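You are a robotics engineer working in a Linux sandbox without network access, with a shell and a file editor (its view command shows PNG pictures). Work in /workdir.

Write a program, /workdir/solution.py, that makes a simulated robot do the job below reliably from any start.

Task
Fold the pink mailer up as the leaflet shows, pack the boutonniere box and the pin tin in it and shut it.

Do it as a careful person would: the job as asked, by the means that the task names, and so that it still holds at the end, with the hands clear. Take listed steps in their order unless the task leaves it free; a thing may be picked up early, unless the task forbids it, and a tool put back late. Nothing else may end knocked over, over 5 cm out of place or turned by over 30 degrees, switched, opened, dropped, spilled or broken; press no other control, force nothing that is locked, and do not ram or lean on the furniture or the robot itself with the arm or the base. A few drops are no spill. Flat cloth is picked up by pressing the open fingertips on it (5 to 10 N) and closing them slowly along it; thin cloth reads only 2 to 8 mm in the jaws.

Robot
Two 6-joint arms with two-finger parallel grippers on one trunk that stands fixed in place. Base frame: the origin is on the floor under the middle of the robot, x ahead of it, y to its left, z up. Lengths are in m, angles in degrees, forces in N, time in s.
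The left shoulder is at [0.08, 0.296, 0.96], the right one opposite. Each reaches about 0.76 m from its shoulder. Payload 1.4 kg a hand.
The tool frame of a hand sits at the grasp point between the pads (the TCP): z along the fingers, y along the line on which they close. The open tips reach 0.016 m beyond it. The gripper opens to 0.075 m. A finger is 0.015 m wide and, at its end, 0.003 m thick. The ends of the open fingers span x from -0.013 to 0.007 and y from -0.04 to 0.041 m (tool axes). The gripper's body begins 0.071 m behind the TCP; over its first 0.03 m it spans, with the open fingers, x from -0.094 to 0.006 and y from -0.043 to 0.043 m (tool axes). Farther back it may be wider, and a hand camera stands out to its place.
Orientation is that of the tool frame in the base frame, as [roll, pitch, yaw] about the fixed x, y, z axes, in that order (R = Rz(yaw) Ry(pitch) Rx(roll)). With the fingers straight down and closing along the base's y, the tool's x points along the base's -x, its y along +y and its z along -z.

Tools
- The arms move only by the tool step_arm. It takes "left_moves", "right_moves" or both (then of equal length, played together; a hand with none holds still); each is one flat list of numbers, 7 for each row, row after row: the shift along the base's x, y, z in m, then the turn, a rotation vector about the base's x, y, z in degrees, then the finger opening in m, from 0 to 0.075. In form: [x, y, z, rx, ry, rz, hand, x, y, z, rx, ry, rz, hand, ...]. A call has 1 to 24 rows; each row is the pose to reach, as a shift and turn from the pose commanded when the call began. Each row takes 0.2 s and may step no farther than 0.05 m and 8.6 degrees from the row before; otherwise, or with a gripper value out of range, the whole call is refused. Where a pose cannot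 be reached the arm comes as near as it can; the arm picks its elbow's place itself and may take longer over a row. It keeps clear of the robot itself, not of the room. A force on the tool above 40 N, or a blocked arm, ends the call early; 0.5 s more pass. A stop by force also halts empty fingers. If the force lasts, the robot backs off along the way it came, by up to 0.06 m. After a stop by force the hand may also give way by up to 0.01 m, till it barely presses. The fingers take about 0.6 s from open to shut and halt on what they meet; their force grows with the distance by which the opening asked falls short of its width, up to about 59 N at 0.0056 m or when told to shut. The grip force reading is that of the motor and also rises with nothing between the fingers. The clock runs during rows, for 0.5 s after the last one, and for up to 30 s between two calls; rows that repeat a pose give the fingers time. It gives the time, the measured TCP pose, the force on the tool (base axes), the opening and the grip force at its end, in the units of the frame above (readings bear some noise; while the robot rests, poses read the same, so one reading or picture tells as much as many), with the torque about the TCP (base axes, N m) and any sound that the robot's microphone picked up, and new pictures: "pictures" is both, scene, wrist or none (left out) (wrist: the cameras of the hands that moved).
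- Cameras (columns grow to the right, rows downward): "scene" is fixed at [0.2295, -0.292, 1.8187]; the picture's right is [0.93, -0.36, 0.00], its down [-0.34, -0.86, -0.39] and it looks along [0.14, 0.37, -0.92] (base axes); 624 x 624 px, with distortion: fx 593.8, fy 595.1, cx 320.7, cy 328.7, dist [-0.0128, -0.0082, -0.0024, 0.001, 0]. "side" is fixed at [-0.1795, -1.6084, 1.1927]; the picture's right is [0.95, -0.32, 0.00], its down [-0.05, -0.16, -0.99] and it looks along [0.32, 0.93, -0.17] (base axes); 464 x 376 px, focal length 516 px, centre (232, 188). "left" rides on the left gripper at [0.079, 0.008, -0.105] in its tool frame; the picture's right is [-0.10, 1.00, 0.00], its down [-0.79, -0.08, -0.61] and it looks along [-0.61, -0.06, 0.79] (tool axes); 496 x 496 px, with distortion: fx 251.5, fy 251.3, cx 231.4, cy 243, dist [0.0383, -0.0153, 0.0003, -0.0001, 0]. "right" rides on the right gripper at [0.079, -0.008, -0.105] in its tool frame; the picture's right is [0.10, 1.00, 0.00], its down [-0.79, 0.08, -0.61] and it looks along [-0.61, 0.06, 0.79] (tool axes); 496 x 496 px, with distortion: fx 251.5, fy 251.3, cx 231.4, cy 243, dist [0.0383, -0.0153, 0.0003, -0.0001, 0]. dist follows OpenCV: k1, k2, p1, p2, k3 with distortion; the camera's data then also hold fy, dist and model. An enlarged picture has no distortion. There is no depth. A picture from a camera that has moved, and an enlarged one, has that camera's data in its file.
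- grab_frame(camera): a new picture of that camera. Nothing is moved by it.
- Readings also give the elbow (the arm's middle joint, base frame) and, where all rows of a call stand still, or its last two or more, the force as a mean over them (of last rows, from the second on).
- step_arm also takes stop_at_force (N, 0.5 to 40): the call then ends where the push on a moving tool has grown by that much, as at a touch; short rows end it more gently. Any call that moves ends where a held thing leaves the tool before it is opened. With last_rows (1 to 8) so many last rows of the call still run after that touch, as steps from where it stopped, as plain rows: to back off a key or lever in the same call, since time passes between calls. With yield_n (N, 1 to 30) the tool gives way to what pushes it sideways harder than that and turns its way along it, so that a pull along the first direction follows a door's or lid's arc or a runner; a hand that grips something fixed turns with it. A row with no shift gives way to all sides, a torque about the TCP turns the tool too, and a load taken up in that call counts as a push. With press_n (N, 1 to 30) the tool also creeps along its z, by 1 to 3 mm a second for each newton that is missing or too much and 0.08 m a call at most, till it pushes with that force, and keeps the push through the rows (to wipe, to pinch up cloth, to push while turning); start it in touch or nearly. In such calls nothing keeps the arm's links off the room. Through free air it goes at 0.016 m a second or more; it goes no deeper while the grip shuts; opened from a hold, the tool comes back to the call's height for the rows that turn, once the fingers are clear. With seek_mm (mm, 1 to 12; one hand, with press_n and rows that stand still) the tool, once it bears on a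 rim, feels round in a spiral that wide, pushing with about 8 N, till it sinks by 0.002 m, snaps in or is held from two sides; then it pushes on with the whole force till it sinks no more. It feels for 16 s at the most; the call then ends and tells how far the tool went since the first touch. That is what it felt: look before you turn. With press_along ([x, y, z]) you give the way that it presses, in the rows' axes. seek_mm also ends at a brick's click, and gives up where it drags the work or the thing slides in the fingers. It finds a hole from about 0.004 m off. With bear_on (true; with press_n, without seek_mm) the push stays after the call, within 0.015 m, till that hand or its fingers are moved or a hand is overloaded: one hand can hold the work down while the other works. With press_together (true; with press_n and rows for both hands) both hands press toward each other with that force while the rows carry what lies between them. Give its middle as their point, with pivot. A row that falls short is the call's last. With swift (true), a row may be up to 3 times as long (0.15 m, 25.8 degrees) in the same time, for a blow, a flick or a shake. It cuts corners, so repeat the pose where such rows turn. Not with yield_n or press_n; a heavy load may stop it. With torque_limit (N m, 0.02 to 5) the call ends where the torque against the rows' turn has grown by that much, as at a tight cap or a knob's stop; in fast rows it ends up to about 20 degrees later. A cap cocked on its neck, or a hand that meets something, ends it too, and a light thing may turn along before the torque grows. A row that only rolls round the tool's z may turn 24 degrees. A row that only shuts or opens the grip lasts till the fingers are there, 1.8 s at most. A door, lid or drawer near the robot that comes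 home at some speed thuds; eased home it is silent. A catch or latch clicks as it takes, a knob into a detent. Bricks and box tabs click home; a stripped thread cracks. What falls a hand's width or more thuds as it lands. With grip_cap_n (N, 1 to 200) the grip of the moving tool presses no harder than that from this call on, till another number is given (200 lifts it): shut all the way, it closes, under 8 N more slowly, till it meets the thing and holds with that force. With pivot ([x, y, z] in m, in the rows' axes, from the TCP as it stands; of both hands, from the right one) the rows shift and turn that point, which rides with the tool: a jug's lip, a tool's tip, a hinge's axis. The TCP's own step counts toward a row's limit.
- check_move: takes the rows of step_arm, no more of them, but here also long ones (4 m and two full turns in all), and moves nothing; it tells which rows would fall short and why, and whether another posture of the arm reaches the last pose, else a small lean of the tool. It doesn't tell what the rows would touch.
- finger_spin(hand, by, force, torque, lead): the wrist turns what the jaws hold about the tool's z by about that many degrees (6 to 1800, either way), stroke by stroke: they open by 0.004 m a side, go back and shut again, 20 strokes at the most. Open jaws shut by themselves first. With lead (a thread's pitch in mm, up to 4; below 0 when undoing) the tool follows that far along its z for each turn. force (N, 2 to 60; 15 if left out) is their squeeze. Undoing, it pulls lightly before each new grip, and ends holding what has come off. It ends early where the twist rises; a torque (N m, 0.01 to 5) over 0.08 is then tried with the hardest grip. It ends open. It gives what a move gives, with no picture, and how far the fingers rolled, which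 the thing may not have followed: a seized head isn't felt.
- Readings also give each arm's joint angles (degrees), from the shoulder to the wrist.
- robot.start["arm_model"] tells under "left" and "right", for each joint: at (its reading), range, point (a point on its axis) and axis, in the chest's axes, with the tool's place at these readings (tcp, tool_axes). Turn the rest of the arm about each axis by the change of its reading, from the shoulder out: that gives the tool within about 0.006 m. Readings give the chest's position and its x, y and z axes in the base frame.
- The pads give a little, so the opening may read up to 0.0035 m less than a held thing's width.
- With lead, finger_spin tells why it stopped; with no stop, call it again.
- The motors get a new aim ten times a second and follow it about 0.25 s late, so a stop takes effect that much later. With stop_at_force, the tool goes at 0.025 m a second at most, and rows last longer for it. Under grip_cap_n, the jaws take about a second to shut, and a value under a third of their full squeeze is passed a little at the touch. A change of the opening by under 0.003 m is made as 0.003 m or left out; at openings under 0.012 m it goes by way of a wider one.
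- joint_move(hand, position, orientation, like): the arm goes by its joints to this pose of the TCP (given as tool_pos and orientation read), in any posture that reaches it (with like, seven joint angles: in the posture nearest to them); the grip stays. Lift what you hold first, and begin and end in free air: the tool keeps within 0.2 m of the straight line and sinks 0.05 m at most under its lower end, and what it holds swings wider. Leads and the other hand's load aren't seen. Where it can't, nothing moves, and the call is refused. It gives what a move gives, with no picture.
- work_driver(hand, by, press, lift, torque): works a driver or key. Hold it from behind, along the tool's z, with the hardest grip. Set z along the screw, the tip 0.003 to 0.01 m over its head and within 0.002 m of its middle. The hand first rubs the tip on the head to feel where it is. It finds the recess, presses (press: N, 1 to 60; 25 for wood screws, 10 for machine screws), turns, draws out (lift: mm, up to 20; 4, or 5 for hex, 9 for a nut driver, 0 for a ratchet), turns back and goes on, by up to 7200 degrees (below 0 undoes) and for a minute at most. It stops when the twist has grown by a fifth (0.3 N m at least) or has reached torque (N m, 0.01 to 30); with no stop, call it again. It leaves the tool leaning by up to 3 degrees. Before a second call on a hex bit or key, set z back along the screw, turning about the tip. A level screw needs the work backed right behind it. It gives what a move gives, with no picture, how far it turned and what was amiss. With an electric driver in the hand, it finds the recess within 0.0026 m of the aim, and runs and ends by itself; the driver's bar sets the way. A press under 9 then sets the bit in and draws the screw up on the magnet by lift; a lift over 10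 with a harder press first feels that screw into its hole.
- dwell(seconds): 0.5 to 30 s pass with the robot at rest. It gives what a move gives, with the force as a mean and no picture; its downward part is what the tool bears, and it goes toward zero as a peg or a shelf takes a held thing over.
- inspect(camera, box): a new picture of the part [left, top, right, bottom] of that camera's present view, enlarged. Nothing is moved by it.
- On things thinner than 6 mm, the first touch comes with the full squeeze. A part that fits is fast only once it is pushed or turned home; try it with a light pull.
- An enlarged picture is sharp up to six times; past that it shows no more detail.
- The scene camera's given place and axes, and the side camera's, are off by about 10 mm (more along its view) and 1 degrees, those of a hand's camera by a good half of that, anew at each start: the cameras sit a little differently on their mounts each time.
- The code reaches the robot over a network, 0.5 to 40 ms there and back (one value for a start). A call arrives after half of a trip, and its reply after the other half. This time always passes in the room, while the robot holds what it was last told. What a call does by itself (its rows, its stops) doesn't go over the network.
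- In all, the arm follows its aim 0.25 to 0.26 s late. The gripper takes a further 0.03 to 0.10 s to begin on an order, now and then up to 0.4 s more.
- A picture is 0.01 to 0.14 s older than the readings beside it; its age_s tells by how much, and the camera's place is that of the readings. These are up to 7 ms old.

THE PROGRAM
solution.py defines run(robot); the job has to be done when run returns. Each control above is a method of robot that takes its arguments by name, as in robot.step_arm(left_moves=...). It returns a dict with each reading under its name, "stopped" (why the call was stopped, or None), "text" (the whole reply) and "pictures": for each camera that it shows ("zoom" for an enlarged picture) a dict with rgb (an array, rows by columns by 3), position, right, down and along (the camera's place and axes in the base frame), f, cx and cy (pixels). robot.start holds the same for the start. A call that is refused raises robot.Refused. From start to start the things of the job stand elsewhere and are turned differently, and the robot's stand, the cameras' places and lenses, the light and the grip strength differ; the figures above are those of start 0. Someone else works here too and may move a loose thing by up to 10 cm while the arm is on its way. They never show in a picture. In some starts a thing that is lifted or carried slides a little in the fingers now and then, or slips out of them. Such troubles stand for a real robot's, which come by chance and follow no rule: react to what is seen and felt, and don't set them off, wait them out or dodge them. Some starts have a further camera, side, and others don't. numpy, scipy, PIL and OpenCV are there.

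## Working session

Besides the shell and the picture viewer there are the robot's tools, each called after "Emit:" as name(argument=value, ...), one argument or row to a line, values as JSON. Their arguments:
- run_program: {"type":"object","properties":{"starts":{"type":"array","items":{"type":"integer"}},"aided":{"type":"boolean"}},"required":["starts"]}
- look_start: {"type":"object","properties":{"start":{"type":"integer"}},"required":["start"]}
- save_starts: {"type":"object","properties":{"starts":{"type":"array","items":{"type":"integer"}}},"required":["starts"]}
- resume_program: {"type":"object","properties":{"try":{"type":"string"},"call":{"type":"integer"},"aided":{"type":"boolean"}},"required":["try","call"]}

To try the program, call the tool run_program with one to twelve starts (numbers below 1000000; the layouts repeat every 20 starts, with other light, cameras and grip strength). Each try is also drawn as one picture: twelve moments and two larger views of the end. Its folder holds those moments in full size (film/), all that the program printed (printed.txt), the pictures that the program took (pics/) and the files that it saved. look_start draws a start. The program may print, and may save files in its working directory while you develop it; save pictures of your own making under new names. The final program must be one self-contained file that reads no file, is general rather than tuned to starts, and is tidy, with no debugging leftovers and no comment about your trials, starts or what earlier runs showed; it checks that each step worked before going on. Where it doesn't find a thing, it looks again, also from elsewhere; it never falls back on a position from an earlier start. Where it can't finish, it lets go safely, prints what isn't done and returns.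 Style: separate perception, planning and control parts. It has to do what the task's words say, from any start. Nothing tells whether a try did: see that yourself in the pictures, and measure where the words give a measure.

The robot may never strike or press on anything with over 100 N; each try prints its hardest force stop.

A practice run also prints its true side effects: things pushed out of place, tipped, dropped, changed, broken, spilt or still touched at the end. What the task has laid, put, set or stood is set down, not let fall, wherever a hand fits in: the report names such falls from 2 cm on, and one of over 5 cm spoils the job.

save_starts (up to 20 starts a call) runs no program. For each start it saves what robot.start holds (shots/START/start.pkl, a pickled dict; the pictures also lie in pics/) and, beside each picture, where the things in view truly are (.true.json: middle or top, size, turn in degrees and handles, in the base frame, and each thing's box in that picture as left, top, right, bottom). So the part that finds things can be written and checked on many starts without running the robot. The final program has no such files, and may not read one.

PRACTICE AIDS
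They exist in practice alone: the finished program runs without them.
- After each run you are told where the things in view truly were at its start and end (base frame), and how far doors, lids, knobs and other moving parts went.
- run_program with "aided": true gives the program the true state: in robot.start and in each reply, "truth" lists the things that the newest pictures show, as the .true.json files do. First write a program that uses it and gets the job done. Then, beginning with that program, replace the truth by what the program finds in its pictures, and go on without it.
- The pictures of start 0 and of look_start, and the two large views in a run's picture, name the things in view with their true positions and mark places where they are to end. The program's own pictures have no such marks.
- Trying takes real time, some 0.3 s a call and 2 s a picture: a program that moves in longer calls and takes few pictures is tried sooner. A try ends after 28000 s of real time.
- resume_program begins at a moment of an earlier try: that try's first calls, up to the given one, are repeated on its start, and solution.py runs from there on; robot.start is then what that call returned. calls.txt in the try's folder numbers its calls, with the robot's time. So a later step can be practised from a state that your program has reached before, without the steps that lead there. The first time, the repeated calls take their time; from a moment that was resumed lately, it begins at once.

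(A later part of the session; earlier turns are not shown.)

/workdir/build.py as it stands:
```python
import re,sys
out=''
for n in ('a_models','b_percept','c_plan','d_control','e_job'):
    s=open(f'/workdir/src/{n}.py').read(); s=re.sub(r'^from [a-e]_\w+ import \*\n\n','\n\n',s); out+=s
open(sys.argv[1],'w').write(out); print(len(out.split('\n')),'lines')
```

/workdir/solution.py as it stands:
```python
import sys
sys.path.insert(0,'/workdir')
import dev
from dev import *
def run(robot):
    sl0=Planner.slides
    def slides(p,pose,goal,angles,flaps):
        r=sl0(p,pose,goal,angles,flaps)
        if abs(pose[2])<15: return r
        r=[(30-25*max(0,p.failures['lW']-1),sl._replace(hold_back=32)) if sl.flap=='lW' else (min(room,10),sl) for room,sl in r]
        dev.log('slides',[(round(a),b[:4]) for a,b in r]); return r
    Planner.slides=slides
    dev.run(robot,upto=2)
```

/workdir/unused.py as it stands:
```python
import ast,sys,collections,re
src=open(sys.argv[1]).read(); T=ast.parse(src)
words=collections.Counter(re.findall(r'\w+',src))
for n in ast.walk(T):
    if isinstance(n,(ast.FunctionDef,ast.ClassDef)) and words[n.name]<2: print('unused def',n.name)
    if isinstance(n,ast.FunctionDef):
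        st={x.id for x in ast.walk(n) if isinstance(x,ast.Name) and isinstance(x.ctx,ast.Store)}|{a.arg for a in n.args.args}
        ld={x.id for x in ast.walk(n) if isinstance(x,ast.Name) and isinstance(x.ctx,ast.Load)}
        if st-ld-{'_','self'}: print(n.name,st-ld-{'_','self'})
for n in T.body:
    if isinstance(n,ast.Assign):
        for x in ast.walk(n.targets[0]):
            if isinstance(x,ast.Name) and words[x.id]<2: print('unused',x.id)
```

Emit:
run_program(
  starts=[19],
  aided=true,
)

```text
start 19: the program ran to its end; ended at 299 s after 210 calls; force stops 0; side effects: none; picture: runs/085_start19/film.png
truly, at the start (base frame, m): pink mailer middle [0.387, 0.118, 0.731], turned -123.0 degrees; boutonniere box middle [0.55, -0.2, 0.742], turned -56.0 degrees; pink mailer inside top [0.39, 0.116, 0.733], turned -123.0 degrees; pin tin middle [0.375, 0.327, 0.739], turned 10.0 degrees; pink mailer front wall middle [0.313, 0.167, 0.731], turned to 0.0 degrees (shut 90.0, open 0.0); pink mailer left front ear middle [0.374, 0.258, 0.731], turned to -0.0 degrees (shut 90.0, open 0.0); pink mailer left outer wall middle [0.453, 0.22, 0.731], turned to -0.0 degrees (shut 90.0, open 0.0); pink mailer left wall top middle [0.473, 0.25, 0.731], turned to 0.0 degrees (shut 90.0, open 0.0); short cream rose middle [0.296, 0.483, 0.808], turned -90.0 degrees; pink mailer right front ear middle [0.253, 0.075, 0.731], turned to -0.0 degrees (shut 90.0, open 0.0); short cream rose middle [0.386, 0.483, 0.808], turned -90.0 degrees; pink mailer left inner wall middle [0.492, 0.279, 0.731], turned to 0.0 degrees (shut 90.0, open 0.0); pink mailer back wall middle [0.462, 0.069, 0.731], turned to -0.0 degrees (shut 90.0, open 0.0);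 pink mailer right outer wall middle [0.321, 0.017, 0.731], turned to -0.0 degrees (shut 90.0, open 0.0); pink mailer left back ear middle [0.521, 0.162, 0.731], turned to 0.0 degrees (shut 90.0, open 0.0); pink mailer right wall top middle [0.301, -0.013, 0.731], turned to 0.0 degrees (shut 90.0, open 0.0)
truly, at the end (base frame, m): pink mailer middle [0.363, -0.012, 0.731], turned -92.0 degrees; boutonniere box middle [0.555, -0.24, 0.742], turned -2.0 degrees; pink mailer inside top [0.367, -0.013, 0.733], turned -92.0 degrees; pin tin middle [0.375, 0.327, 0.739], turned 10.0 degrees; pink mailer left inner wall middle [0.369, 0.177, 0.744], turned to 23.6 degrees (shut 90.0, open 0.0); pink mailer left lid wing middle [0.476, 0.083, 0.84], turned to 26.5 degrees (shut 90.0, open 0.0); pink mailer right inner wall middle [0.357, -0.204, 0.732], turned to 0.0 degrees (shut 90.0, open 0.0); pink mailer right lid wing middle [0.478, -0.117, 0.835], turned to 0.8 degrees (shut 90.0, open 0.0); pink mailer right wall top middle [0.358, -0.169, 0.732], turned to -0.0 degrees (shut 90.0, open 0.0); pink mailer left wall top middle [0.368, 0.144, 0.732], turned to -0.2 degrees (shut 90.0, open 0.0); pink mailer right back ear middle [0.432, -0.125, 0.758], turned to 0.2 degrees (shut 90.0, open 0.0); pink mailer left back ear middle [0.439, 0.095, 0.758], turned to 0.4 degrees (shut 90.0, open 0.0); pink mailer right outer wall middle [0.359, -0.133, 0.732], turned to 0.1 degrees (shut 90.0, open 0.0); pink mailer left outer wall middle [0.367, 0.109, 0.732], turned to 0.1 degrees (shut 90.0, open 0.0); pink mailer left front ear middle [0.279, 0.1, 0.732], turned to 0.3 degrees (shut 90.0, open 0.0); pink mailer right front ear middle [0.272, -0.12, 0.732], turned to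 0.2 degrees (shut 90.0, open 0.0)
truly, parts that move: pink mailer front wall turns from 90 (shut) to 0 (open) degrees: 0 at the start, 0 to 0.1 on the way, 0.1 at the end; pink mailer left front ear turns from 90 (shut) to 0 (open) degrees: -0 at the start, -0 to 0.3 on the way, 0.3 at the end; pink mailer left outer wall turns from 90 (shut) to 0 (open) degrees: -0 at the start, -0.2 to 1.4 on the way, 0.1 at the end; pink mailer left wall top turns from 90 (shut) to 0 (open) degrees: 0 at the start, -0.7 to 6.9 on the way, -0.2 at the end; pink mailer right front ear turns from 90 (shut) to 0 (open) degrees: -0 at the start, -0 to 0.2 on the way, 0.2 at the end; pink mailer left inner wall turns from 90 (shut) to 0 (open) degrees: 0 at the start, 0 to 51.5 on the way, 23.6 at the end; pink mailer back wall turns from 90 (shut) to 0 (open) degrees: -0 at the start, -0 to 110.4 on the way, 58.4 at the end; pink mailer right outer wall turns from 90 (shut) to 0 (open) degrees: -0 at the start, -0 to 0.1 on the way, 0.1 at the end
ok [368.9 -10.4  -1. ] d[6.  2.  0.8] B=59 lI=25 lW=27
```

```bash
cd /workdir; python3 build.py solution.py; python3 unused.py solution.py; awk 'length>120' solution.py | wc -l; python3 -c "import solution"; cp solution.py sol_086.py; rm -rf src_086; cp -r src src_086; diff sol_082.py solution.py
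```

```text
2628 lines
0
1317a1318
>         self.failures = dict.fromkeys(HINGES, 0)
1370c1371,1373
<         """The ways to slide the mailer by one of some flaps, each with the room it leaves, best first."""
---
>         """The ways to slide the mailer by one of some flaps, each with the room it leaves, best first.
>         The hand leans far back only for a side flap that it cannot reach otherwise. A flap by which
>         sliding has failed more than once counts for less."""
1378a1382,1384
>             if hold_room < 6 and flap[1] == "I":
>                 far_room, far_back = self.best_back(side_of(flap), aims, (24, 32), 4)
>                 hold_room, hold_back = max((hold_room, hold_back), (min(far_room, 6), far_back))
1379a1386
>             room -= 25 * max(0, self.failures[flap] - 1)
1445a1453,1469
>     def leans(self, thing, spot):
>         """The leans back with which a thing can be set down at a spot."""
>         return [back for back in (-25, 0, 20, 35) if self.grasps(thing, spot, [back])[0][0] > 0] or [35]
> 
>     def halt(self, thing, place, spot, x=380):
>         """Where a thing is set down and grasped anew on its way out to a spot; None unless it lies
>         so near the robot that no lean back suits both ends."""
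>         if place[0] < x - 20 and spot[0] > x + 20 and self.grasps(thing, place, self.leans(thing, spot))[0][0] < 0:
>             return vec(x, np.interp(x, [place[0], spot[0]], [place[1], spot[1]]), spot[2])
>         return None
> 
>     def release(self, thing, spot, grip, back):
>         """The hand that sets a thing down at a spot, turned little from how it gripped."""
>         ends = [(room, grasp(thing, spot, yaw, back)) for room, yaw, _ in self.grasps(thing, spot, [back])]
>         _, end = max(ends, key=lambda end: min(end[0], 15) - norm(rotvec(end[1].axes @ grip.axes.T)) / 10)
>         return end._replace(jaws=grip.jaws)
> 
1994,1997c2018,2023
<         hand = thing.packer
<         backs = [back for back in (-25, 0, 20, 35) if self.planner.grasps(thing, spot, [back])[0][0] > 0]
<         aim, back = self.pick(thing, backs or [35])
<         end = grasp(thing, spot, self.planner.grasps(thing, spot, [back])[0][1], back)._replace(jaws=aim.jaws)
---
>         hand, backs = thing.packer, self.planner.leans(thing, spot)
>         halt = self.planner.halt(thing, self.places[thing], spot)
>         if halt is not None:
>             self.park(thing, halt)
>         aim, back = self.pick(thing, backs)
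>         end = self.planner.release(thing, spot, aim, back)
2115a2142
>             self.planner.failures[slide.flap] += 1
2117a2145
>             self.planner.failures[slide.flap] = 0
```

Emit:
run_program(
  starts=[62,63,64,67,68,71,72,76,77,78,80,86],
)

```text
start 62: the program ran to its end; ended at 1460 s after 982 calls; force stops 1, the hardest at 40 N; side effects: none; picture: runs/086_start62/film.png
truly, at the start (base frame, m): pink mailer middle [0.298, 0.032, 0.731], turned -97.0 degrees; boutonniere box middle [0.458, -0.185, 0.742], turned -48.0 degrees; pink mailer inside top [0.302, 0.031, 0.733], turned -97.0 degrees; pin tin middle [0.448, 0.316, 0.739], turned 1.0 degrees; pink mailer left wall top middle [0.318, 0.188, 0.731], turned to 0.0 degrees (shut 90.0, open 0.0); pink mailer left outer wall middle [0.313, 0.152, 0.731], turned to -0.0 degrees (shut 90.0, open 0.0); pink mailer left inner wall middle [0.322, 0.223, 0.731], turned to 0.0 degrees (shut 90.0, open 0.0); pink mailer left back ear middle [0.399, 0.13, 0.731], turned to 0.0 degrees (shut 90.0, open 0.0); pink mailer left front ear middle [0.225, 0.152, 0.731], turned to -0.0 degrees (shut 90.0, open 0.0); pink mailer left lid wing middle [0.486, 0.11, 0.731], turned to 0.0 degrees (shut 90.0, open 0.0); pink mailer back wall middle [0.387, 0.021, 0.731], turned to -0.0 degrees (shut 90.0, open 0.0); pink mailer front wall middle [0.21, 0.043, 0.731], turned to 0.0 degrees (shut 90.0, open 0.0); pink mailer lid middle [0.473, 0.01, 0.731], turned to -0.0 degrees (shut 90.0, open 0.0); short cream rose middle [0.286, 0.483, 0.808], turned -90.0 degrees; pink mailer right back ear middle [0.372, -0.088, 0.731], turned to 0.0 degrees (shut 90.0, open 0.0); pink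 mailer tuck flap middle [0.556, 0.0, 0.731], turned to -0.0 degrees (shut 90.0, open 0.0)
truly, at the end (base frame, m): pink mailer middle [0.42, -0.015, 0.731], turned -90.0 degrees; boutonniere box middle [0.655, -0.242, 0.742], turned 0.0 degrees; pink mailer inside top [0.424, -0.015, 0.733], turned -90.0 degrees; pin tin middle [0.54, 0.222, 0.739], turned 2.0 degrees; pink mailer left inner wall middle [0.421, 0.148, 0.804], turned to 1.3 degrees (shut 90.0, open 0.0); pink mailer left wall top middle [0.421, 0.123, 0.779], turned to 0.6 degrees (shut 90.0, open 0.0); pink mailer right inner wall middle [0.42, -0.205, 0.743], turned to 21.8 degrees (shut 90.0, open 0.0); pink mailer right wall top middle [0.42, -0.172, 0.732], turned to -0.8 degrees (shut 90.0, open 0.0); pink mailer left outer wall middle [0.421, 0.097, 0.754], turned to 43.3 degrees (shut 90.0, open 0.0); pink mailer left front ear middle [0.387, 0.07, 0.764], turned to 90.8 degrees (shut 90.0, open 0.0); pink mailer right front ear middle [0.387, -0.099, 0.764], turned to 90.9 degrees (shut 90.0, open 0.0); pink mailer right outer wall middle [0.42, -0.136, 0.732], turned to 0.2 degrees (shut 90.0, open 0.0); pink mailer left back ear middle [0.486, 0.069, 0.77], turned to 91.7 degrees (shut 90.0, open 0.0); pink mailer right back ear middle [0.486, -0.099, 0.77], turned to 91.8 degrees (shut 90.0, open 0.0); pink mailer left lid wing middle [0.565, 0.086, 0.813], turned to 5.9 degrees (shut 90.0, open 0.0); pink mailer right lid wing middle [0.559, -0.114, 0.818], turned to 22.5 degrees (shut 90.0, open 0.0)
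truly, parts that move: pink mailer left wall top turns from 90 (shut) to 0 (open) degrees: 0 at the start, -6 to 9.6 on the way, 0.6 at the end; pink mailer left outer wall turns from 90 (shut) to 0 (open) degrees: -0 at the start, -0.2 to 88.1 on the way, 43.3 at the end; pink mailer left inner wall turns from 90 (shut) to 0 (open) degrees: 0 at the start, -9.9 to 49.8 on the way, 1.3 at the end; pink mailer left back ear turns from 90 (shut) to 0 (open) degrees: 0 at the start, -18.7 to 155.6 on the way, 91.7 at the end; pink mailer left front ear turns from 90 (shut) to 0 (open) degrees: -0 at the start, -23.8 to 153.7 on the way, 90.8 at the end; pink mailer left lid wing turns from 90 (shut) to 0 (open) degrees: 0 at the start, -0.6 to 14.3 on the way, 5.9 at the end; pink mailer back wall turns from 90 (shut) to 0 (open) degrees: -0 at the start, -0.1 to 141.9 on the way, 37.9 at the end; pink mailer front wall turns from 90 (shut) to 0 (open) degrees: 0 at the start, 0 to 145 on the way, 86.9 at the end
Stopped: the back wall leans out. Not done: fold in the other ears and roll the first side wall; roll the second side wall; pack the boutonniere box; pack the pin tin; fold in the lid's wings; tuck in and shut the lid

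start 63: the program ran to its end; ended at 1534 s after 1065 calls; force stops 0; side effects: none; picture: runs/086_start63/film.png
truly, at the start (base frame, m): pink mailer middle [0.357, -0.023, 0.731], turned -95.0 degrees; boutonniere box middle [0.467, -0.245, 0.742], turned 132.0 degrees; pink mailer inside top [0.361, -0.023, 0.733], turned -95.0 degrees; pin tin middle [0.489, 0.353, 0.739], turned 49.0 degrees; short red rose middle [0.246, 0.459, 0.808], turned -90.0 degrees; short red rose middle [0.336, 0.459, 0.808], turned -90.0 degrees; short cream rose middle [0.246, 0.383, 0.808], turned -90.0 degrees; short cream rose middle [0.336, 0.383, 0.808], turned -90.0 degrees; rose rack middle [0.29, 0.422, 0.755], turned -90.0 degrees; pink mailer right outer wall middle [0.346, -0.143, 0.731], turned to -0.0 degrees (shut 90.0, open 0.0); pink mailer right front ear middle [0.26, -0.124, 0.731], turned to -0.0 degrees (shut 90.0, open 0.0); pink mailer right wall top middle [0.343, -0.179, 0.731], turned to 0.0 degrees (shut 90.0, open 0.0); tube cap middle [0.29, 0.582, 0.736], turned -90.0 degrees; pink mailer right inner wall middle [0.34, -0.214, 0.731], turned to 0.0 degrees (shut 90.0, open 0.0); pink mailer front wall middle [0.269, -0.015, 0.731], turned to 0.0 degrees (shut 90.0, open 0.0); pink mailer right back ear middle [0.434, -0.14, 0.731], turned to 0.0 degrees (shut 90.0, open 0.0)
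truly, at the end (base frame, m): pink mailer middle [0.402, -0.015, 0.731], turned -89.0 degrees; boutonniere box middle [0.403, -0.045, 0.745], turned -178.0 degrees; pink mailer inside top [0.406, -0.015, 0.733], turned -89.0 degrees; pin tin middle [0.4, 0.014, 0.742], turned 11.0 degrees; short cream rose middle [0.336, 0.383, 0.808], turned -90.0 degrees; pink mailer right wall top middle [0.403, -0.1, 0.797], turned to 80.8 degrees (shut 90.0, open 0.0); pink mailer left wall top middle [0.4, 0.07, 0.797], turned to 80.7 degrees (shut 90.0, open 0.0); pink mailer right outer wall middle [0.403, -0.103, 0.764], turned to 89.7 degrees (shut 90.0, open 0.0); pink mailer right front ear middle [0.372, -0.1, 0.763], turned to 89.8 degrees (shut 90.0, open 0.0); pink mailer left outer wall middle [0.4, 0.074, 0.764], turned to 89.6 degrees (shut 90.0, open 0.0); pink mailer right inner wall middle [0.403, -0.096, 0.766], turned to 98.5 degrees (shut 90.0, open 0.0); pink mailer right lid wing middle [0.404, -0.091, 0.771], turned to 92.2 degrees (shut 90.0, open 0.0); pink mailer left front ear middle [0.369, 0.07, 0.763], turned to 89.5 degrees (shut 90.0, open 0.0); pink mailer left inner wall middle [0.4, 0.067, 0.766], turned to 98.6 degrees (shut 90.0, open 0.0); pink mailer left lid wing middle [0.402, 0.061, 0.771], turned to 92.2 degrees (shut 90.0, open 0.0); pink mailer right back ear middle [0.434, -0.099, 0.762], turned to 90.0 degrees (shut 90.0, open 0.0)
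truly, parts that move: pink mailer right outer wall turns from 90 (shut) to 0 (open) degrees: -0 at the start, -0.2 to 91.5 on the way, 89.7 at the end; pink mailer right front ear turns from 90 (shut) to 0 (open) degrees: -0 at the start, -12.2 to 153.4 on the way, 89.8 at the end; pink mailer right wall top turns from 90 (shut) to 0 (open) degrees: 0 at the start, -1.4 to 97.5 on the way, 80.8 at the end; pink mailer right inner wall turns from 90 (shut) to 0 (open) degrees: 0 at the start, 0 to 110.4 on the way, 98.5 at the end; pink mailer front wall turns from 90 (shut) to 0 (open) degrees: 0 at the start, 0 to 140.9 on the way, 89.4 at the end; pink mailer right back ear turns from 90 (shut) to 0 (open) degrees: 0 at the start, -53.7 to 157 on the way, 90 at the end; pink mailer left inner wall turns from 90 (shut) to 0 (open) degrees: 0 at the start, -0.2 to 109.7 on the way, 98.6 at the end; pink mailer left wall top turns from 90 (shut) to 0 (open) degrees: 0 at the start, -1 to 98.3 on the way, 80.7 at the end
The mailer is folded, packed and shut.

start 64: the program ran to its end; ended at 1545 s after 1119 calls; force stops 1, the hardest at 40 N; side effects: none; picture: runs/086_start64/film.png
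truly, at the start (base frame, m): pink mailer middle [0.299, 0.078, 0.731], turned -95.0 degrees; boutonniere box middle [0.391, -0.16, 0.742], turned -120.0 degrees; pink mailer inside top [0.303, 0.078, 0.733], turned -95.0 degrees; pin tin middle [0.576, 0.253, 0.739], turned -93.0 degrees; short cream rose middle [0.246, 0.483, 0.808], turned -90.0 degrees; short red rose middle [0.246, 0.559, 0.808], turned -90.0 degrees; short cream rose middle [0.336, 0.483, 0.808], turned -90.0 degrees; short red rose middle [0.336, 0.559, 0.808], turned -90.0 degrees; pink mailer right outer wall middle [0.289, -0.043, 0.731], turned to -0.0 degrees (shut 90.0, open 0.0); pink mailer right wall top middle [0.286, -0.078, 0.731], turned to 0.0 degrees (shut 90.0, open 0.0); pink mailer right front ear middle [0.203, -0.025, 0.731], turned to -0.0 degrees (shut 90.0, open 0.0); pink mailer right inner wall middle [0.283, -0.113, 0.731], turned to 0.0 degrees (shut 90.0, open 0.0); pink mailer right back ear middle [0.377, -0.039, 0.731], turned to 0.0 degrees (shut 90.0, open 0.0); pink mailer front wall middle [0.21, 0.085, 0.731], turned to 0.0 degrees (shut 90.0, open 0.0); rose rack middle [0.29, 0.522, 0.755], turned -90.0 degrees; pink mailer back wall middle [0.388, 0.071, 0.731], turned to -0.0 degrees (shut 90.0, open 0.0)
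truly, at the end (base frame, m): pink mailer middle [0.398, -0.018, 0.731], turned -92.0 degrees; boutonniere box middle [0.402, -0.049, 0.745], turned 180.0 degrees; pink mailer inside top [0.402, -0.018, 0.733], turned -92.0 degrees; pin tin middle [0.401, 0.01, 0.742], turned -94.0 degrees; pink mailer right wall top middle [0.396, -0.103, 0.797], turned to 80.9 degrees (shut 90.0, open 0.0); pink mailer left wall top middle [0.4, 0.067, 0.797], turned to 80.8 degrees (shut 90.0, open 0.0); pink mailer right outer wall middle [0.396, -0.106, 0.764], turned to 89.7 degrees (shut 90.0, open 0.0); pink mailer left outer wall middle [0.4, 0.071, 0.764], turned to 89.6 degrees (shut 90.0, open 0.0); pink mailer right front ear middle [0.364, -0.102, 0.763], turned to 89.8 degrees (shut 90.0, open 0.0); pink mailer left front ear middle [0.369, 0.068, 0.763], turned to 89.5 degrees (shut 90.0, open 0.0); pink mailer right inner wall middle [0.396, -0.099, 0.766], turned to 98.4 degrees (shut 90.0, open 0.0); pink mailer right lid wing middle [0.397, -0.094, 0.77], turned to 91.5 degrees (shut 90.0, open 0.0); pink mailer left inner wall middle [0.4, 0.063, 0.766], turned to 98.5 degrees (shut 90.0, open 0.0); pink mailer left lid wing middle [0.401, 0.058, 0.77], turned to 91.2 degrees (shut 90.0, open 0.0); pink mailer right back ear middle [0.427, -0.104, 0.762], turned to 89.9 degrees (shut 90.0, open 0.0); pink mailer left back ear middle [0.431, 0.066, 0.762], turned to 89.5 degrees (shut 90.0, open 0.0)
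truly, parts that move: pink mailer right outer wall turns from 90 (shut) to 0 (open) degrees: -0 at the start, -0.2 to 91.1 on the way, 89.7 at the end; pink mailer right wall top turns from 90 (shut) to 0 (open) degrees: 0 at the start, -1.8 to 98.4 on the way, 80.9 at the end; pink mailer right front ear turns from 90 (shut) to 0 (open) degrees: -0 at the start, -18.6 to 153.1 on the way, 89.8 at the end; pink mailer right inner wall turns from 90 (shut) to 0 (open) degrees: 0 at the start, -0.1 to 110.5 on the way, 98.4 at the end; pink mailer right back ear turns from 90 (shut) to 0 (open) degrees: 0 at the start, -50.5 to 155.3 on the way, 89.9 at the end; pink mailer front wall turns from 90 (shut) to 0 (open) degrees: 0 at the start, 0 to 143.1 on the way, 89.4 at the end; pink mailer back wall turns from 90 (shut) to 0 (open) degrees: -0 at the start, -0.1 to 145.4 on the way, 91 at the end; pink mailer left inner wall turns from 90 (shut) to 0 (open) degrees: 0 at the start, 0 to 110.2 on the way, 98.5 at the end
The mailer is folded, packed and shut.

start 67: the program ran to its end; ended at 1494 s after 1090 calls; force stops 0; side effects: none; picture: runs/086_start67/film.png
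truly, at the start (base frame, m): pink mailer middle [0.299, 0.095, 0.731], turned -115.0 degrees; boutonniere box middle [0.369, -0.146, 0.742], turned -133.0 degrees; pink mailer inside top [0.302, 0.094, 0.733], turned -115.0 degrees; pin tin middle [0.532, 0.373, 0.739], turned -102.0 degrees; short cream rose middle [0.336, 0.533, 0.808], turned -90.0 degrees; short cream rose middle [0.246, 0.533, 0.808], turned -90.0 degrees; pink mailer left inner wall middle [0.381, 0.269, 0.731], turned to 0.0 degrees (shut 90.0, open 0.0); pink mailer left wall top middle [0.366, 0.237, 0.731], turned to 0.0 degrees (shut 90.0, open 0.0); short red rose middle [0.336, 0.609, 0.808], turned -90.0 degrees; pink mailer left outer wall middle [0.35, 0.205, 0.731], turned to -0.0 degrees (shut 90.0, open 0.0); pink mailer left front ear middle [0.266, 0.232, 0.731], turned to -0.0 degrees (shut 90.0, open 0.0); short red rose middle [0.246, 0.609, 0.808], turned -90.0 degrees; rose rack middle [0.29, 0.572, 0.755], turned -90.0 degrees; pink mailer left back ear middle [0.425, 0.157, 0.731], turned to 0.0 degrees (shut 90.0, open 0.0); pink mailer front wall middle [0.218, 0.133, 0.731], turned to 0.0 degrees (shut 90.0, open 0.0); pink mailer left lid wing middle [0.501, 0.111, 0.731], turned to 0.0 degrees (shut 90.0, open 0.0)
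truly, at the end (base frame, m): pink mailer middle [0.396, 0.027, 0.731], turned -89.0 degrees; boutonniere box middle [0.4, -0.004, 0.745], turned -179.0 degrees; pink mailer inside top [0.4, 0.027, 0.733], turned -89.0 degrees; pin tin middle [0.398, 0.055, 0.742], turned -101.0 degrees; pink mailer right wall top middle [0.397, -0.058, 0.797], turned to 81.2 degrees (shut 90.0, open 0.0); pink mailer left wall top middle [0.395, 0.112, 0.797], turned to 80.9 degrees (shut 90.0, open 0.0); pink mailer right outer wall middle [0.397, -0.062, 0.764], turned to 89.7 degrees (shut 90.0, open 0.0); pink mailer left outer wall middle [0.395, 0.115, 0.764], turned to 89.6 degrees (shut 90.0, open 0.0); pink mailer right lid wing middle [0.398, -0.05, 0.771], turned to 89.1 degrees (shut 90.0, open 0.0); pink mailer right inner wall middle [0.397, -0.054, 0.766], turned to 98.1 degrees (shut 90.0, open 0.0); pink mailer left front ear middle [0.363, 0.112, 0.763], turned to 89.5 degrees (shut 90.0, open 0.0); pink mailer left inner wall middle [0.395, 0.108, 0.766], turned to 98.4 degrees (shut 90.0, open 0.0); pink mailer left lid wing middle [0.396, 0.103, 0.771], turned to 91.7 degrees (shut 90.0, open 0.0); pink mailer right back ear middle [0.428, -0.058, 0.762], turned to 90.0 degrees (shut 90.0, open 0.0); pink mailer left back ear middle [0.426, 0.112, 0.762], turned to 89.5 degrees (shut 90.0, open 0.0); pink mailer lid middle [0.396, 0.027, 0.795], turned to 90.5 degrees (shut 90.0, open 0.0)
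truly, parts that move: pink mailer left inner wall turns from 90 (shut) to 0 (open) degrees: 0 at the start, 0 to 110 on the way, 98.4 at the end; pink mailer left wall top turns from 90 (shut) to 0 (open) degrees: 0 at the start, -1.5 to 99.3 on the way, 80.9 at the end; pink mailer left outer wall turns from 90 (shut) to 0 (open) degrees: -0 at the start, -0.2 to 90.5 on the way, 89.6 at the end; pink mailer left front ear turns from 90 (shut) to 0 (open) degrees: -0 at the start, -23.5 to 152.5 on the way, 89.5 at the end; pink mailer left back ear turns from 90 (shut) to 0 (open) degrees: 0 at the start, -40.7 to 156.1 on the way, 89.5 at the end; pink mailer front wall turns from 90 (shut) to 0 (open) degrees: 0 at the start, 0 to 144.9 on the way, 89.3 at the end; pink mailer left lid wing turns from 90 (shut) to 0 (open) degrees: 0 at the start, -32.7 to 154 on the way, 91.7 at the end; pink mailer right lid wing turns from 90 (shut) to 0 (open) degrees: 0 at the start, 0 to 156.1 on the way, 89.1 at the end
The mailer is folded, packed and shut.

start 68: the program ran to its end; ended at 1654 s after 1166 calls; force stops 0; side effects: none; picture: runs/086_start68/film.png
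truly, at the start (base frame, m): pink mailer middle [0.296, -0.077, 0.731], turned -93.0 degrees; boutonniere box middle [0.446, -0.294, 0.742], turned 90.0 degrees; pink mailer inside top [0.3, -0.077, 0.733], turned -93.0 degrees; pin tin middle [0.502, 0.304, 0.739], turned -19.0 degrees; pink mailer left inner wall middle [0.305, 0.115, 0.731], turned to 0.0 degrees (shut 90.0, open 0.0); pink mailer left wall top middle [0.303, 0.08, 0.731], turned to 0.0 degrees (shut 90.0, open 0.0); pink mailer left outer wall middle [0.302, 0.044, 0.731], turned to -0.0 degrees (shut 90.0, open 0.0); pink mailer left back ear middle [0.389, 0.029, 0.731], turned to 0.0 degrees (shut 90.0, open 0.0); pink mailer left front ear middle [0.213, 0.037, 0.731], turned to -0.0 degrees (shut 90.0, open 0.0); pink mailer left lid wing middle [0.477, 0.015, 0.731], turned to 0.0 degrees (shut 90.0, open 0.0); pink mailer back wall middle [0.385, -0.081, 0.731], turned to -0.0 degrees (shut 90.0, open 0.0); pink mailer front wall middle [0.207, -0.072, 0.731], turned to 0.0 degrees (shut 90.0, open 0.0); short cream rose middle [0.286, 0.383, 0.808], turned -90.0 degrees; pink mailer lid middle [0.472, -0.085, 0.731], turned to -0.0 degrees (shut 90.0, open 0.0); pink mailer right inner wall middle [0.286, -0.269, 0.731], turned to 0.0 degrees (shut 90.0, open 0.0); pink mailer right wall top middle [0.288, -0.233, 0.731], turned to 0.0 degrees (shut 90.0, open 0.0)
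truly, at the end (base frame, m): pink mailer middle [0.4, -0.018, 0.731], turned -90.0 degrees; boutonniere box middle [0.405, -0.047, 0.745], turned 2.0 degrees; pink mailer inside top [0.404, -0.018, 0.733], turned -90.0 degrees; pin tin middle [0.403, 0.01, 0.742], turned -17.0 degrees; pink mailer right wall top middle [0.401, -0.103, 0.797], turned to 81.1 degrees (shut 90.0, open 0.0); pink mailer left wall top middle [0.4, 0.068, 0.797], turned to 80.7 degrees (shut 90.0, open 0.0); short cream rose middle [0.286, 0.383, 0.808], turned -90.0 degrees; pink mailer right outer wall middle [0.401, -0.106, 0.764], turned to 89.7 degrees (shut 90.0, open 0.0); pink mailer right front ear middle [0.369, -0.103, 0.763], turned to 90.0 degrees (shut 90.0, open 0.0); pink mailer left outer wall middle [0.4, 0.071, 0.764], turned to 89.6 degrees (shut 90.0, open 0.0); pink mailer right lid wing middle [0.401, -0.094, 0.771], turned to 90.9 degrees (shut 90.0, open 0.0); pink mailer right inner wall middle [0.401, -0.099, 0.766], turned to 98.2 degrees (shut 90.0, open 0.0); pink mailer left lid wing middle [0.4, 0.059, 0.772], turned to 91.7 degrees (shut 90.0, open 0.0); pink mailer left front ear middle [0.368, 0.067, 0.763], turned to 89.5 degrees (shut 90.0, open 0.0); pink mailer left inner wall middle [0.4, 0.064, 0.766], turned to 98.6 degrees (shut 90.0, open 0.0); pink mailer right back ear middle [0.432, -0.102, 0.762], turned to 90.0 degrees (shut 90.0, open 0.0)
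truly, parts that move: pink mailer left inner wall turns from 90 (shut) to 0 (open) degrees: 0 at the start, 0 to 109.7 on the way, 98.6 at the end; pink mailer left wall top turns from 90 (shut) to 0 (open) degrees: 0 at the start, -1 to 98.5 on the way, 80.7 at the end; pink mailer left outer wall turns from 90 (shut) to 0 (open) degrees: -0 at the start, -0.2 to 90.6 on the way, 89.6 at the end; pink mailer left back ear turns from 90 (shut) to 0 (open) degrees: 0 at the start, -48.3 to 158 on the way, 89.6 at the end; pink mailer left front ear turns from 90 (shut) to 0 (open) degrees: -0 at the start, -22.2 to 153 on the way, 89.5 at the end; pink mailer left lid wing turns from 90 (shut) to 0 (open) degrees: 0 at the start, -32.5 to 155.1 on the way, 91.7 at the end; pink mailer back wall turns from 90 (shut) to 0 (open) degrees: -0 at the start, -0.1 to 153.3 on the way, 90.9 at the end; pink mailer front wall turns from 90 (shut) to 0 (open) degrees: 0 at the start, 0 to 144.4 on the way, 89.4 at the end
The mailer is folded, packed and shut.

start 71: the program ran to its end; ended at 1465 s after 1027 calls; force stops 0; side effects: none; picture: runs/086_start71/film.png
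truly, at the start (base frame, m): pink mailer middle [0.31, 0.022, 0.731], turned -104.0 degrees; boutonniere box middle [0.46, -0.26, 0.742], turned -63.0 degrees; pink mailer inside top [0.314, 0.021, 0.733], turned -104.0 degrees; pin tin middle [0.546, 0.275, 0.739], turned -1.0 degrees; short cream rose middle [0.246, 0.433, 0.808], turned -90.0 degrees; short red rose middle [0.246, 0.509, 0.808], turned -90.0 degrees; short cream rose middle [0.336, 0.433, 0.808], turned -90.0 degrees; short red rose middle [0.336, 0.509, 0.808], turned -90.0 degrees; rose rack middle [0.29, 0.472, 0.755], turned -90.0 degrees; tube cap middle [0.29, 0.632, 0.736], turned -90.0 degrees; tube cap middle [0.29, 0.692, 0.736], turned -90.0 degrees; pink mailer left inner wall middle [0.358, 0.208, 0.731], turned to 0.0 degrees (shut 90.0, open 0.0); pink mailer left wall top middle [0.349, 0.174, 0.731], turned to 0.0 degrees (shut 90.0, open 0.0); hat box middle [0.47, 0.722, 0.779], turned -90.0 degrees; pink mailer left front ear middle [0.252, 0.15, 0.731], turned to -0.0 degrees (shut 90.0, open 0.0); pink mailer right inner wall middle [0.262, -0.164, 0.731], turned to 0.0 degrees (shut 90.0, open 0.0)
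truly, at the end (base frame, m): pink mailer middle [0.409, -0.015, 0.731], turned -89.0 degrees; boutonniere box middle [0.412, -0.045, 0.745], turned 2.0 degrees; pink mailer inside top [0.413, -0.015, 0.733], turned -89.0 degrees; pin tin middle [0.411, 0.013, 0.742], turned -1.0 degrees; pink mailer right wall top middle [0.41, -0.1, 0.797], turned to 80.9 degrees (shut 90.0, open 0.0); pink mailer left wall top middle [0.408, 0.07, 0.797], turned to 80.7 degrees (shut 90.0, open 0.0); pink mailer right outer wall middle [0.41, -0.103, 0.764], turned to 89.6 degrees (shut 90.0, open 0.0); pink mailer right front ear middle [0.378, -0.1, 0.763], turned to 89.6 degrees (shut 90.0, open 0.0); pink mailer right lid wing middle [0.411, -0.092, 0.77], turned to 89.1 degrees (shut 90.0, open 0.0); pink mailer right inner wall middle [0.41, -0.096, 0.766], turned to 98.3 degrees (shut 90.0, open 0.0); pink mailer left outer wall middle [0.408, 0.074, 0.764], turned to 89.6 degrees (shut 90.0, open 0.0); pink mailer right back ear middle [0.441, -0.099, 0.762], turned to 89.6 degrees (shut 90.0, open 0.0); pink mailer left front ear middle [0.376, 0.07, 0.763], turned to 89.5 degrees (shut 90.0, open 0.0); pink mailer left inner wall middle [0.408, 0.067, 0.766], turned to 98.6 degrees (shut 90.0, open 0.0); pink mailer left lid wing middle [0.409, 0.062, 0.771], turned to 91.9 degrees (shut 90.0, open 0.0); pink mailer left back ear middle [0.438, 0.071, 0.762], turned to 89.5 degrees (shut 90.0, open 0.0)
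truly, parts that move: pink mailer left inner wall turns from 90 (shut) to 0 (open) degrees: 0 at the start, -0.1 to 110.4 on the way, 98.6 at the end; pink mailer left wall top turns from 90 (shut) to 0 (open) degrees: 0 at the start, -1.6 to 98.2 on the way, 80.7 at the end; pink mailer left front ear turns from 90 (shut) to 0 (open) degrees: -0 at the start, -23.7 to 153.1 on the way, 89.5 at the end; pink mailer right inner wall turns from 90 (shut) to 0 (open) degrees: 0 at the start, 0 to 109.9 on the way, 98.3 at the end; pink mailer left outer wall turns from 90 (shut) to 0 (open) degrees: -0 at the start, -0.2 to 90.5 on the way, 89.6 at the end; pink mailer right back ear turns from 90 (shut) to 0 (open) degrees: 0 at the start, -53.2 to 158.3 on the way, 89.6 at the end; pink mailer right wall top turns from 90 (shut) to 0 (open) degrees: 0 at the start, -1.5 to 98.6 on the way, 80.9 at the end; pink mailer left back ear turns from 90 (shut) to 0 (open) degrees: 0 at the start, -53.2 to 158 on the way, 89.5 at the end
The mailer is folded, packed and shut.

start 72: the program ran to its end; ended at 167 s after 93 calls; force stops 2, the hardest at 45 N; side effects: none; picture: runs/086_start72/film.png
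truly, at the start (base frame, m): pink mailer middle [0.422, 0.149, 0.731], turned -115.0 degrees; boutonniere box middle [0.515, -0.144, 0.742], turned 11.0 degrees; pink mailer inside top [0.426, 0.147, 0.733], turned -115.0 degrees; pin tin middle [0.456, 0.414, 0.739], turned 99.0 degrees; short cream rose middle [0.346, 0.483, 0.808], turned -90.0 degrees; pink mailer front wall middle [0.342, 0.186, 0.731], turned to 0.0 degrees (shut 90.0, open 0.0); pink mailer left front ear middle [0.389, 0.286, 0.731], turned to -0.0 degrees (shut 90.0, open 0.0); short cream rose middle [0.436, 0.483, 0.808], turned -90.0 degrees; pink mailer right front ear middle [0.296, 0.086, 0.731], turned to -0.0 degrees (shut 90.0, open 0.0); pink mailer left outer wall middle [0.473, 0.259, 0.731], turned to -0.0 degrees (shut 90.0, open 0.0); pink mailer left wall top middle [0.488, 0.292, 0.731], turned to 0.0 degrees (shut 90.0, open 0.0); short red rose middle [0.346, 0.559, 0.808], turned -90.0 degrees; pink mailer left inner wall middle [0.503, 0.323, 0.731], turned to 0.0 degrees (shut 90.0, open 0.0); pink mailer right outer wall middle [0.371, 0.039, 0.731], turned to -0.0 degrees (shut 90.0, open 0.0); short red rose middle [0.436, 0.559, 0.808], turned -90.0 degrees; pink mailer back wall middle [0.503, 0.112, 0.731], turned to -0.0 degrees (shut 90.0, open 0.0)
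truly, at the end (base frame, m): pink mailer middle [0.422, 0.149, 0.731], turned -115.0 degrees; boutonniere box middle [0.663, -0.241, 0.742], turned 1.0 degrees; pink mailer inside top [0.426, 0.147, 0.733], turned -115.0 degrees; pin tin middle [0.456, 0.414, 0.739], turned 99.0 degrees; pink mailer left front ear middle [0.389, 0.286, 0.731], turned to -0.0 degrees (shut 90.0, open 0.0); pink mailer front wall middle [0.342, 0.186, 0.731], turned to 0.0 degrees (shut 90.0, open 0.0); pink mailer left outer wall middle [0.473, 0.259, 0.731], turned to -0.0 degrees (shut 90.0, open 0.0); pink mailer left wall top middle [0.488, 0.292, 0.731], turned to 0.0 degrees (shut 90.0, open 0.0); pink mailer left inner wall middle [0.503, 0.323, 0.731], turned to 0.0 degrees (shut 90.0, open 0.0); pink mailer left back ear middle [0.548, 0.212, 0.731], turned to 0.0 degrees (shut 90.0, open 0.0); pink mailer back wall middle [0.503, 0.112, 0.731], turned to -0.0 degrees (shut 90.0, open 0.0); pink mailer right front ear middle [0.296, 0.086, 0.731], turned to -0.0 degrees (shut 90.0, open 0.0); pink mailer right outer wall middle [0.371, 0.039, 0.731], turned to -0.0 degrees (shut 90.0, open 0.0); short cream rose middle [0.346, 0.483, 0.808], turned -90.0 degrees; short cream rose middle [0.435, 0.486, 0.808], turned -90.0 degrees; pink mailer right wall top middle [0.356, 0.007, 0.731], turned to 0.0 degrees (shut 90.0, open 0.0)
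truly, parts that move: pink mailer front wall turns from 90 (shut) to 0 (open) degrees: 0 at the start, 0 to 0 on the way, 0 at the end; pink mailer left front ear turns from 90 (shut) to 0 (open) degrees: -0 at the start, -0 to -0 on the way, -0 at the end; pink mailer right front ear turns from 90 (shut) to 0 (open) degrees: -0 at the start, -0 to -0 on the way, -0 at the end; pink mailer left outer wall turns from 90 (shut) to 0 (open) degrees: -0 at the start, -0 to -0 on the way, -0 at the end; pink mailer left wall top turns from 90 (shut) to 0 (open) degrees: 0 at the start, 0 to 0 on the way, 0 at the end; pink mailer left inner wall turns from 90 (shut) to 0 (open) degrees: 0 at the start, 0 to 0 on the way, 0 at the end; pink mailer right outer wall turns from 90 (shut) to 0 (open) degrees: -0 at the start, -0 to -0 on the way, -0 at the end; pink mailer back wall turns from 90 (shut) to 0 (open) degrees: -0 at the start, -0 to -0 on the way, -0 at the end
Stopped: the pin tin is out of reach. Not done: slide the mailer before the robot; lift the lid; loosen the walls from the table; fold up the back wall; fold up the front wall; fold in the first two ears; fold in the other ears and roll the first side wall; roll the second side wall; pack the boutonniere box; pack the pin tin; fold in the lid's wings; tuck in and shut the lid

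start 76: the program ran to its end; ended at 1558 s after 1117 calls; force stops 0; side effects: none; picture: runs/086_start76/film.png
truly, at the start (base frame, m): pink mailer middle [0.337, 0.03, 0.731], turned -81.0 degrees; boutonniere box middle [0.492, -0.272, 0.742], turned -147.0 degrees; pink mailer inside top [0.341, 0.03, 0.733], turned -81.0 degrees; pin tin middle [0.476, 0.327, 0.739], turned -133.0 degrees; short red rose middle [0.246, 0.459, 0.808], turned -90.0 degrees; short red rose middle [0.336, 0.459, 0.808], turned -90.0 degrees; short cream rose middle [0.246, 0.383, 0.808], turned -90.0 degrees; short cream rose middle [0.336, 0.383, 0.808], turned -90.0 degrees; rose rack middle [0.29, 0.422, 0.755], turned -90.0 degrees; tube cap middle [0.29, 0.582, 0.736], turned -90.0 degrees; tube cap middle [0.29, 0.642, 0.736], turned -90.0 degrees; pink mailer left inner wall middle [0.307, 0.219, 0.731], turned to 0.0 degrees (shut 90.0, open 0.0); hat box middle [0.47, 0.672, 0.779], turned -90.0 degrees; pink mailer left wall top middle [0.312, 0.185, 0.731], turned to 0.0 degrees (shut 90.0, open 0.0); pink mailer right inner wall middle [0.367, -0.16, 0.731], turned to 0.0 degrees (shut 90.0, open 0.0); pink mailer left outer wall middle [0.318, 0.149, 0.731], turned to -0.0 degrees (shut 90.0, open 0.0)
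truly, at the end (base frame, m): pink mailer middle [0.409, -0.01, 0.731], turned -88.0 degrees; boutonniere box middle [0.417, -0.04, 0.745], turned -176.0 degrees; pink mailer inside top [0.413, -0.01, 0.733], turned -88.0 degrees; pin tin middle [0.409, 0.018, 0.742], turned -171.0 degrees; short cream rose middle [0.336, 0.383, 0.808], turned -90.0 degrees; pink mailer right wall top middle [0.413, -0.095, 0.797], turned to 80.8 degrees (shut 90.0, open 0.0); pink mailer left wall top middle [0.406, 0.075, 0.797], turned to 80.6 degrees (shut 90.0, open 0.0); pink mailer right outer wall middle [0.413, -0.098, 0.764], turned to 89.6 degrees (shut 90.0, open 0.0); pink mailer right front ear middle [0.381, -0.096, 0.763], turned to 89.5 degrees (shut 90.0, open 0.0); pink mailer left outer wall middle [0.406, 0.079, 0.764], turned to 89.6 degrees (shut 90.0, open 0.0); pink mailer right inner wall middle [0.413, -0.091, 0.766], turned to 98.5 degrees (shut 90.0, open 0.0); pink mailer right lid wing middle [0.414, -0.086, 0.77], turned to 91.0 degrees (shut 90.0, open 0.0); pink mailer left inner wall middle [0.406, 0.072, 0.766], turned to 98.6 degrees (shut 90.0, open 0.0); pink mailer left front ear middle [0.374, 0.074, 0.763], turned to 89.5 degrees (shut 90.0, open 0.0); pink mailer left lid wing middle [0.407, 0.067, 0.77], turned to 91.1 degrees (shut 90.0, open 0.0); short cream rose middle [0.246, 0.383, 0.808], turned -90.0 degrees
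truly, parts that move: pink mailer left inner wall turns from 90 (shut) to 0 (open) degrees: 0 at the start, 0 to 110.3 on the way, 98.6 at the end; pink mailer left wall top turns from 90 (shut) to 0 (open) degrees: 0 at the start, -1.2 to 98.9 on the way, 80.6 at the end; pink mailer right inner wall turns from 90 (shut) to 0 (open) degrees: 0 at the start, -0.3 to 110.4 on the way, 98.5 at the end; pink mailer left outer wall turns from 90 (shut) to 0 (open) degrees: -0 at the start, -0.2 to 90.5 on the way, 89.6 at the end; pink mailer left back ear turns from 90 (shut) to 0 (open) degrees: 0 at the start, -51.8 to 158.7 on the way, 89.8 at the end; pink mailer right wall top turns from 90 (shut) to 0 (open) degrees: 0 at the start, -1.3 to 98.5 on the way, 80.8 at the end; pink mailer right outer wall turns from 90 (shut) to 0 (open) degrees: -0 at the start, -0.1 to 91.2 on the way, 89.6 at the end; pink mailer left lid wing turns from 90 (shut) to 0 (open) degrees: 0 at the start, -33.4 to 152.9 on the way, 91.1 at the end
The mailer is folded, packed and shut.

start 77: the program ran to its end; ended at 1770 s after 1238 calls; force stops 1, the hardest at 40 N; side effects: none; picture: runs/086_start77/film.png
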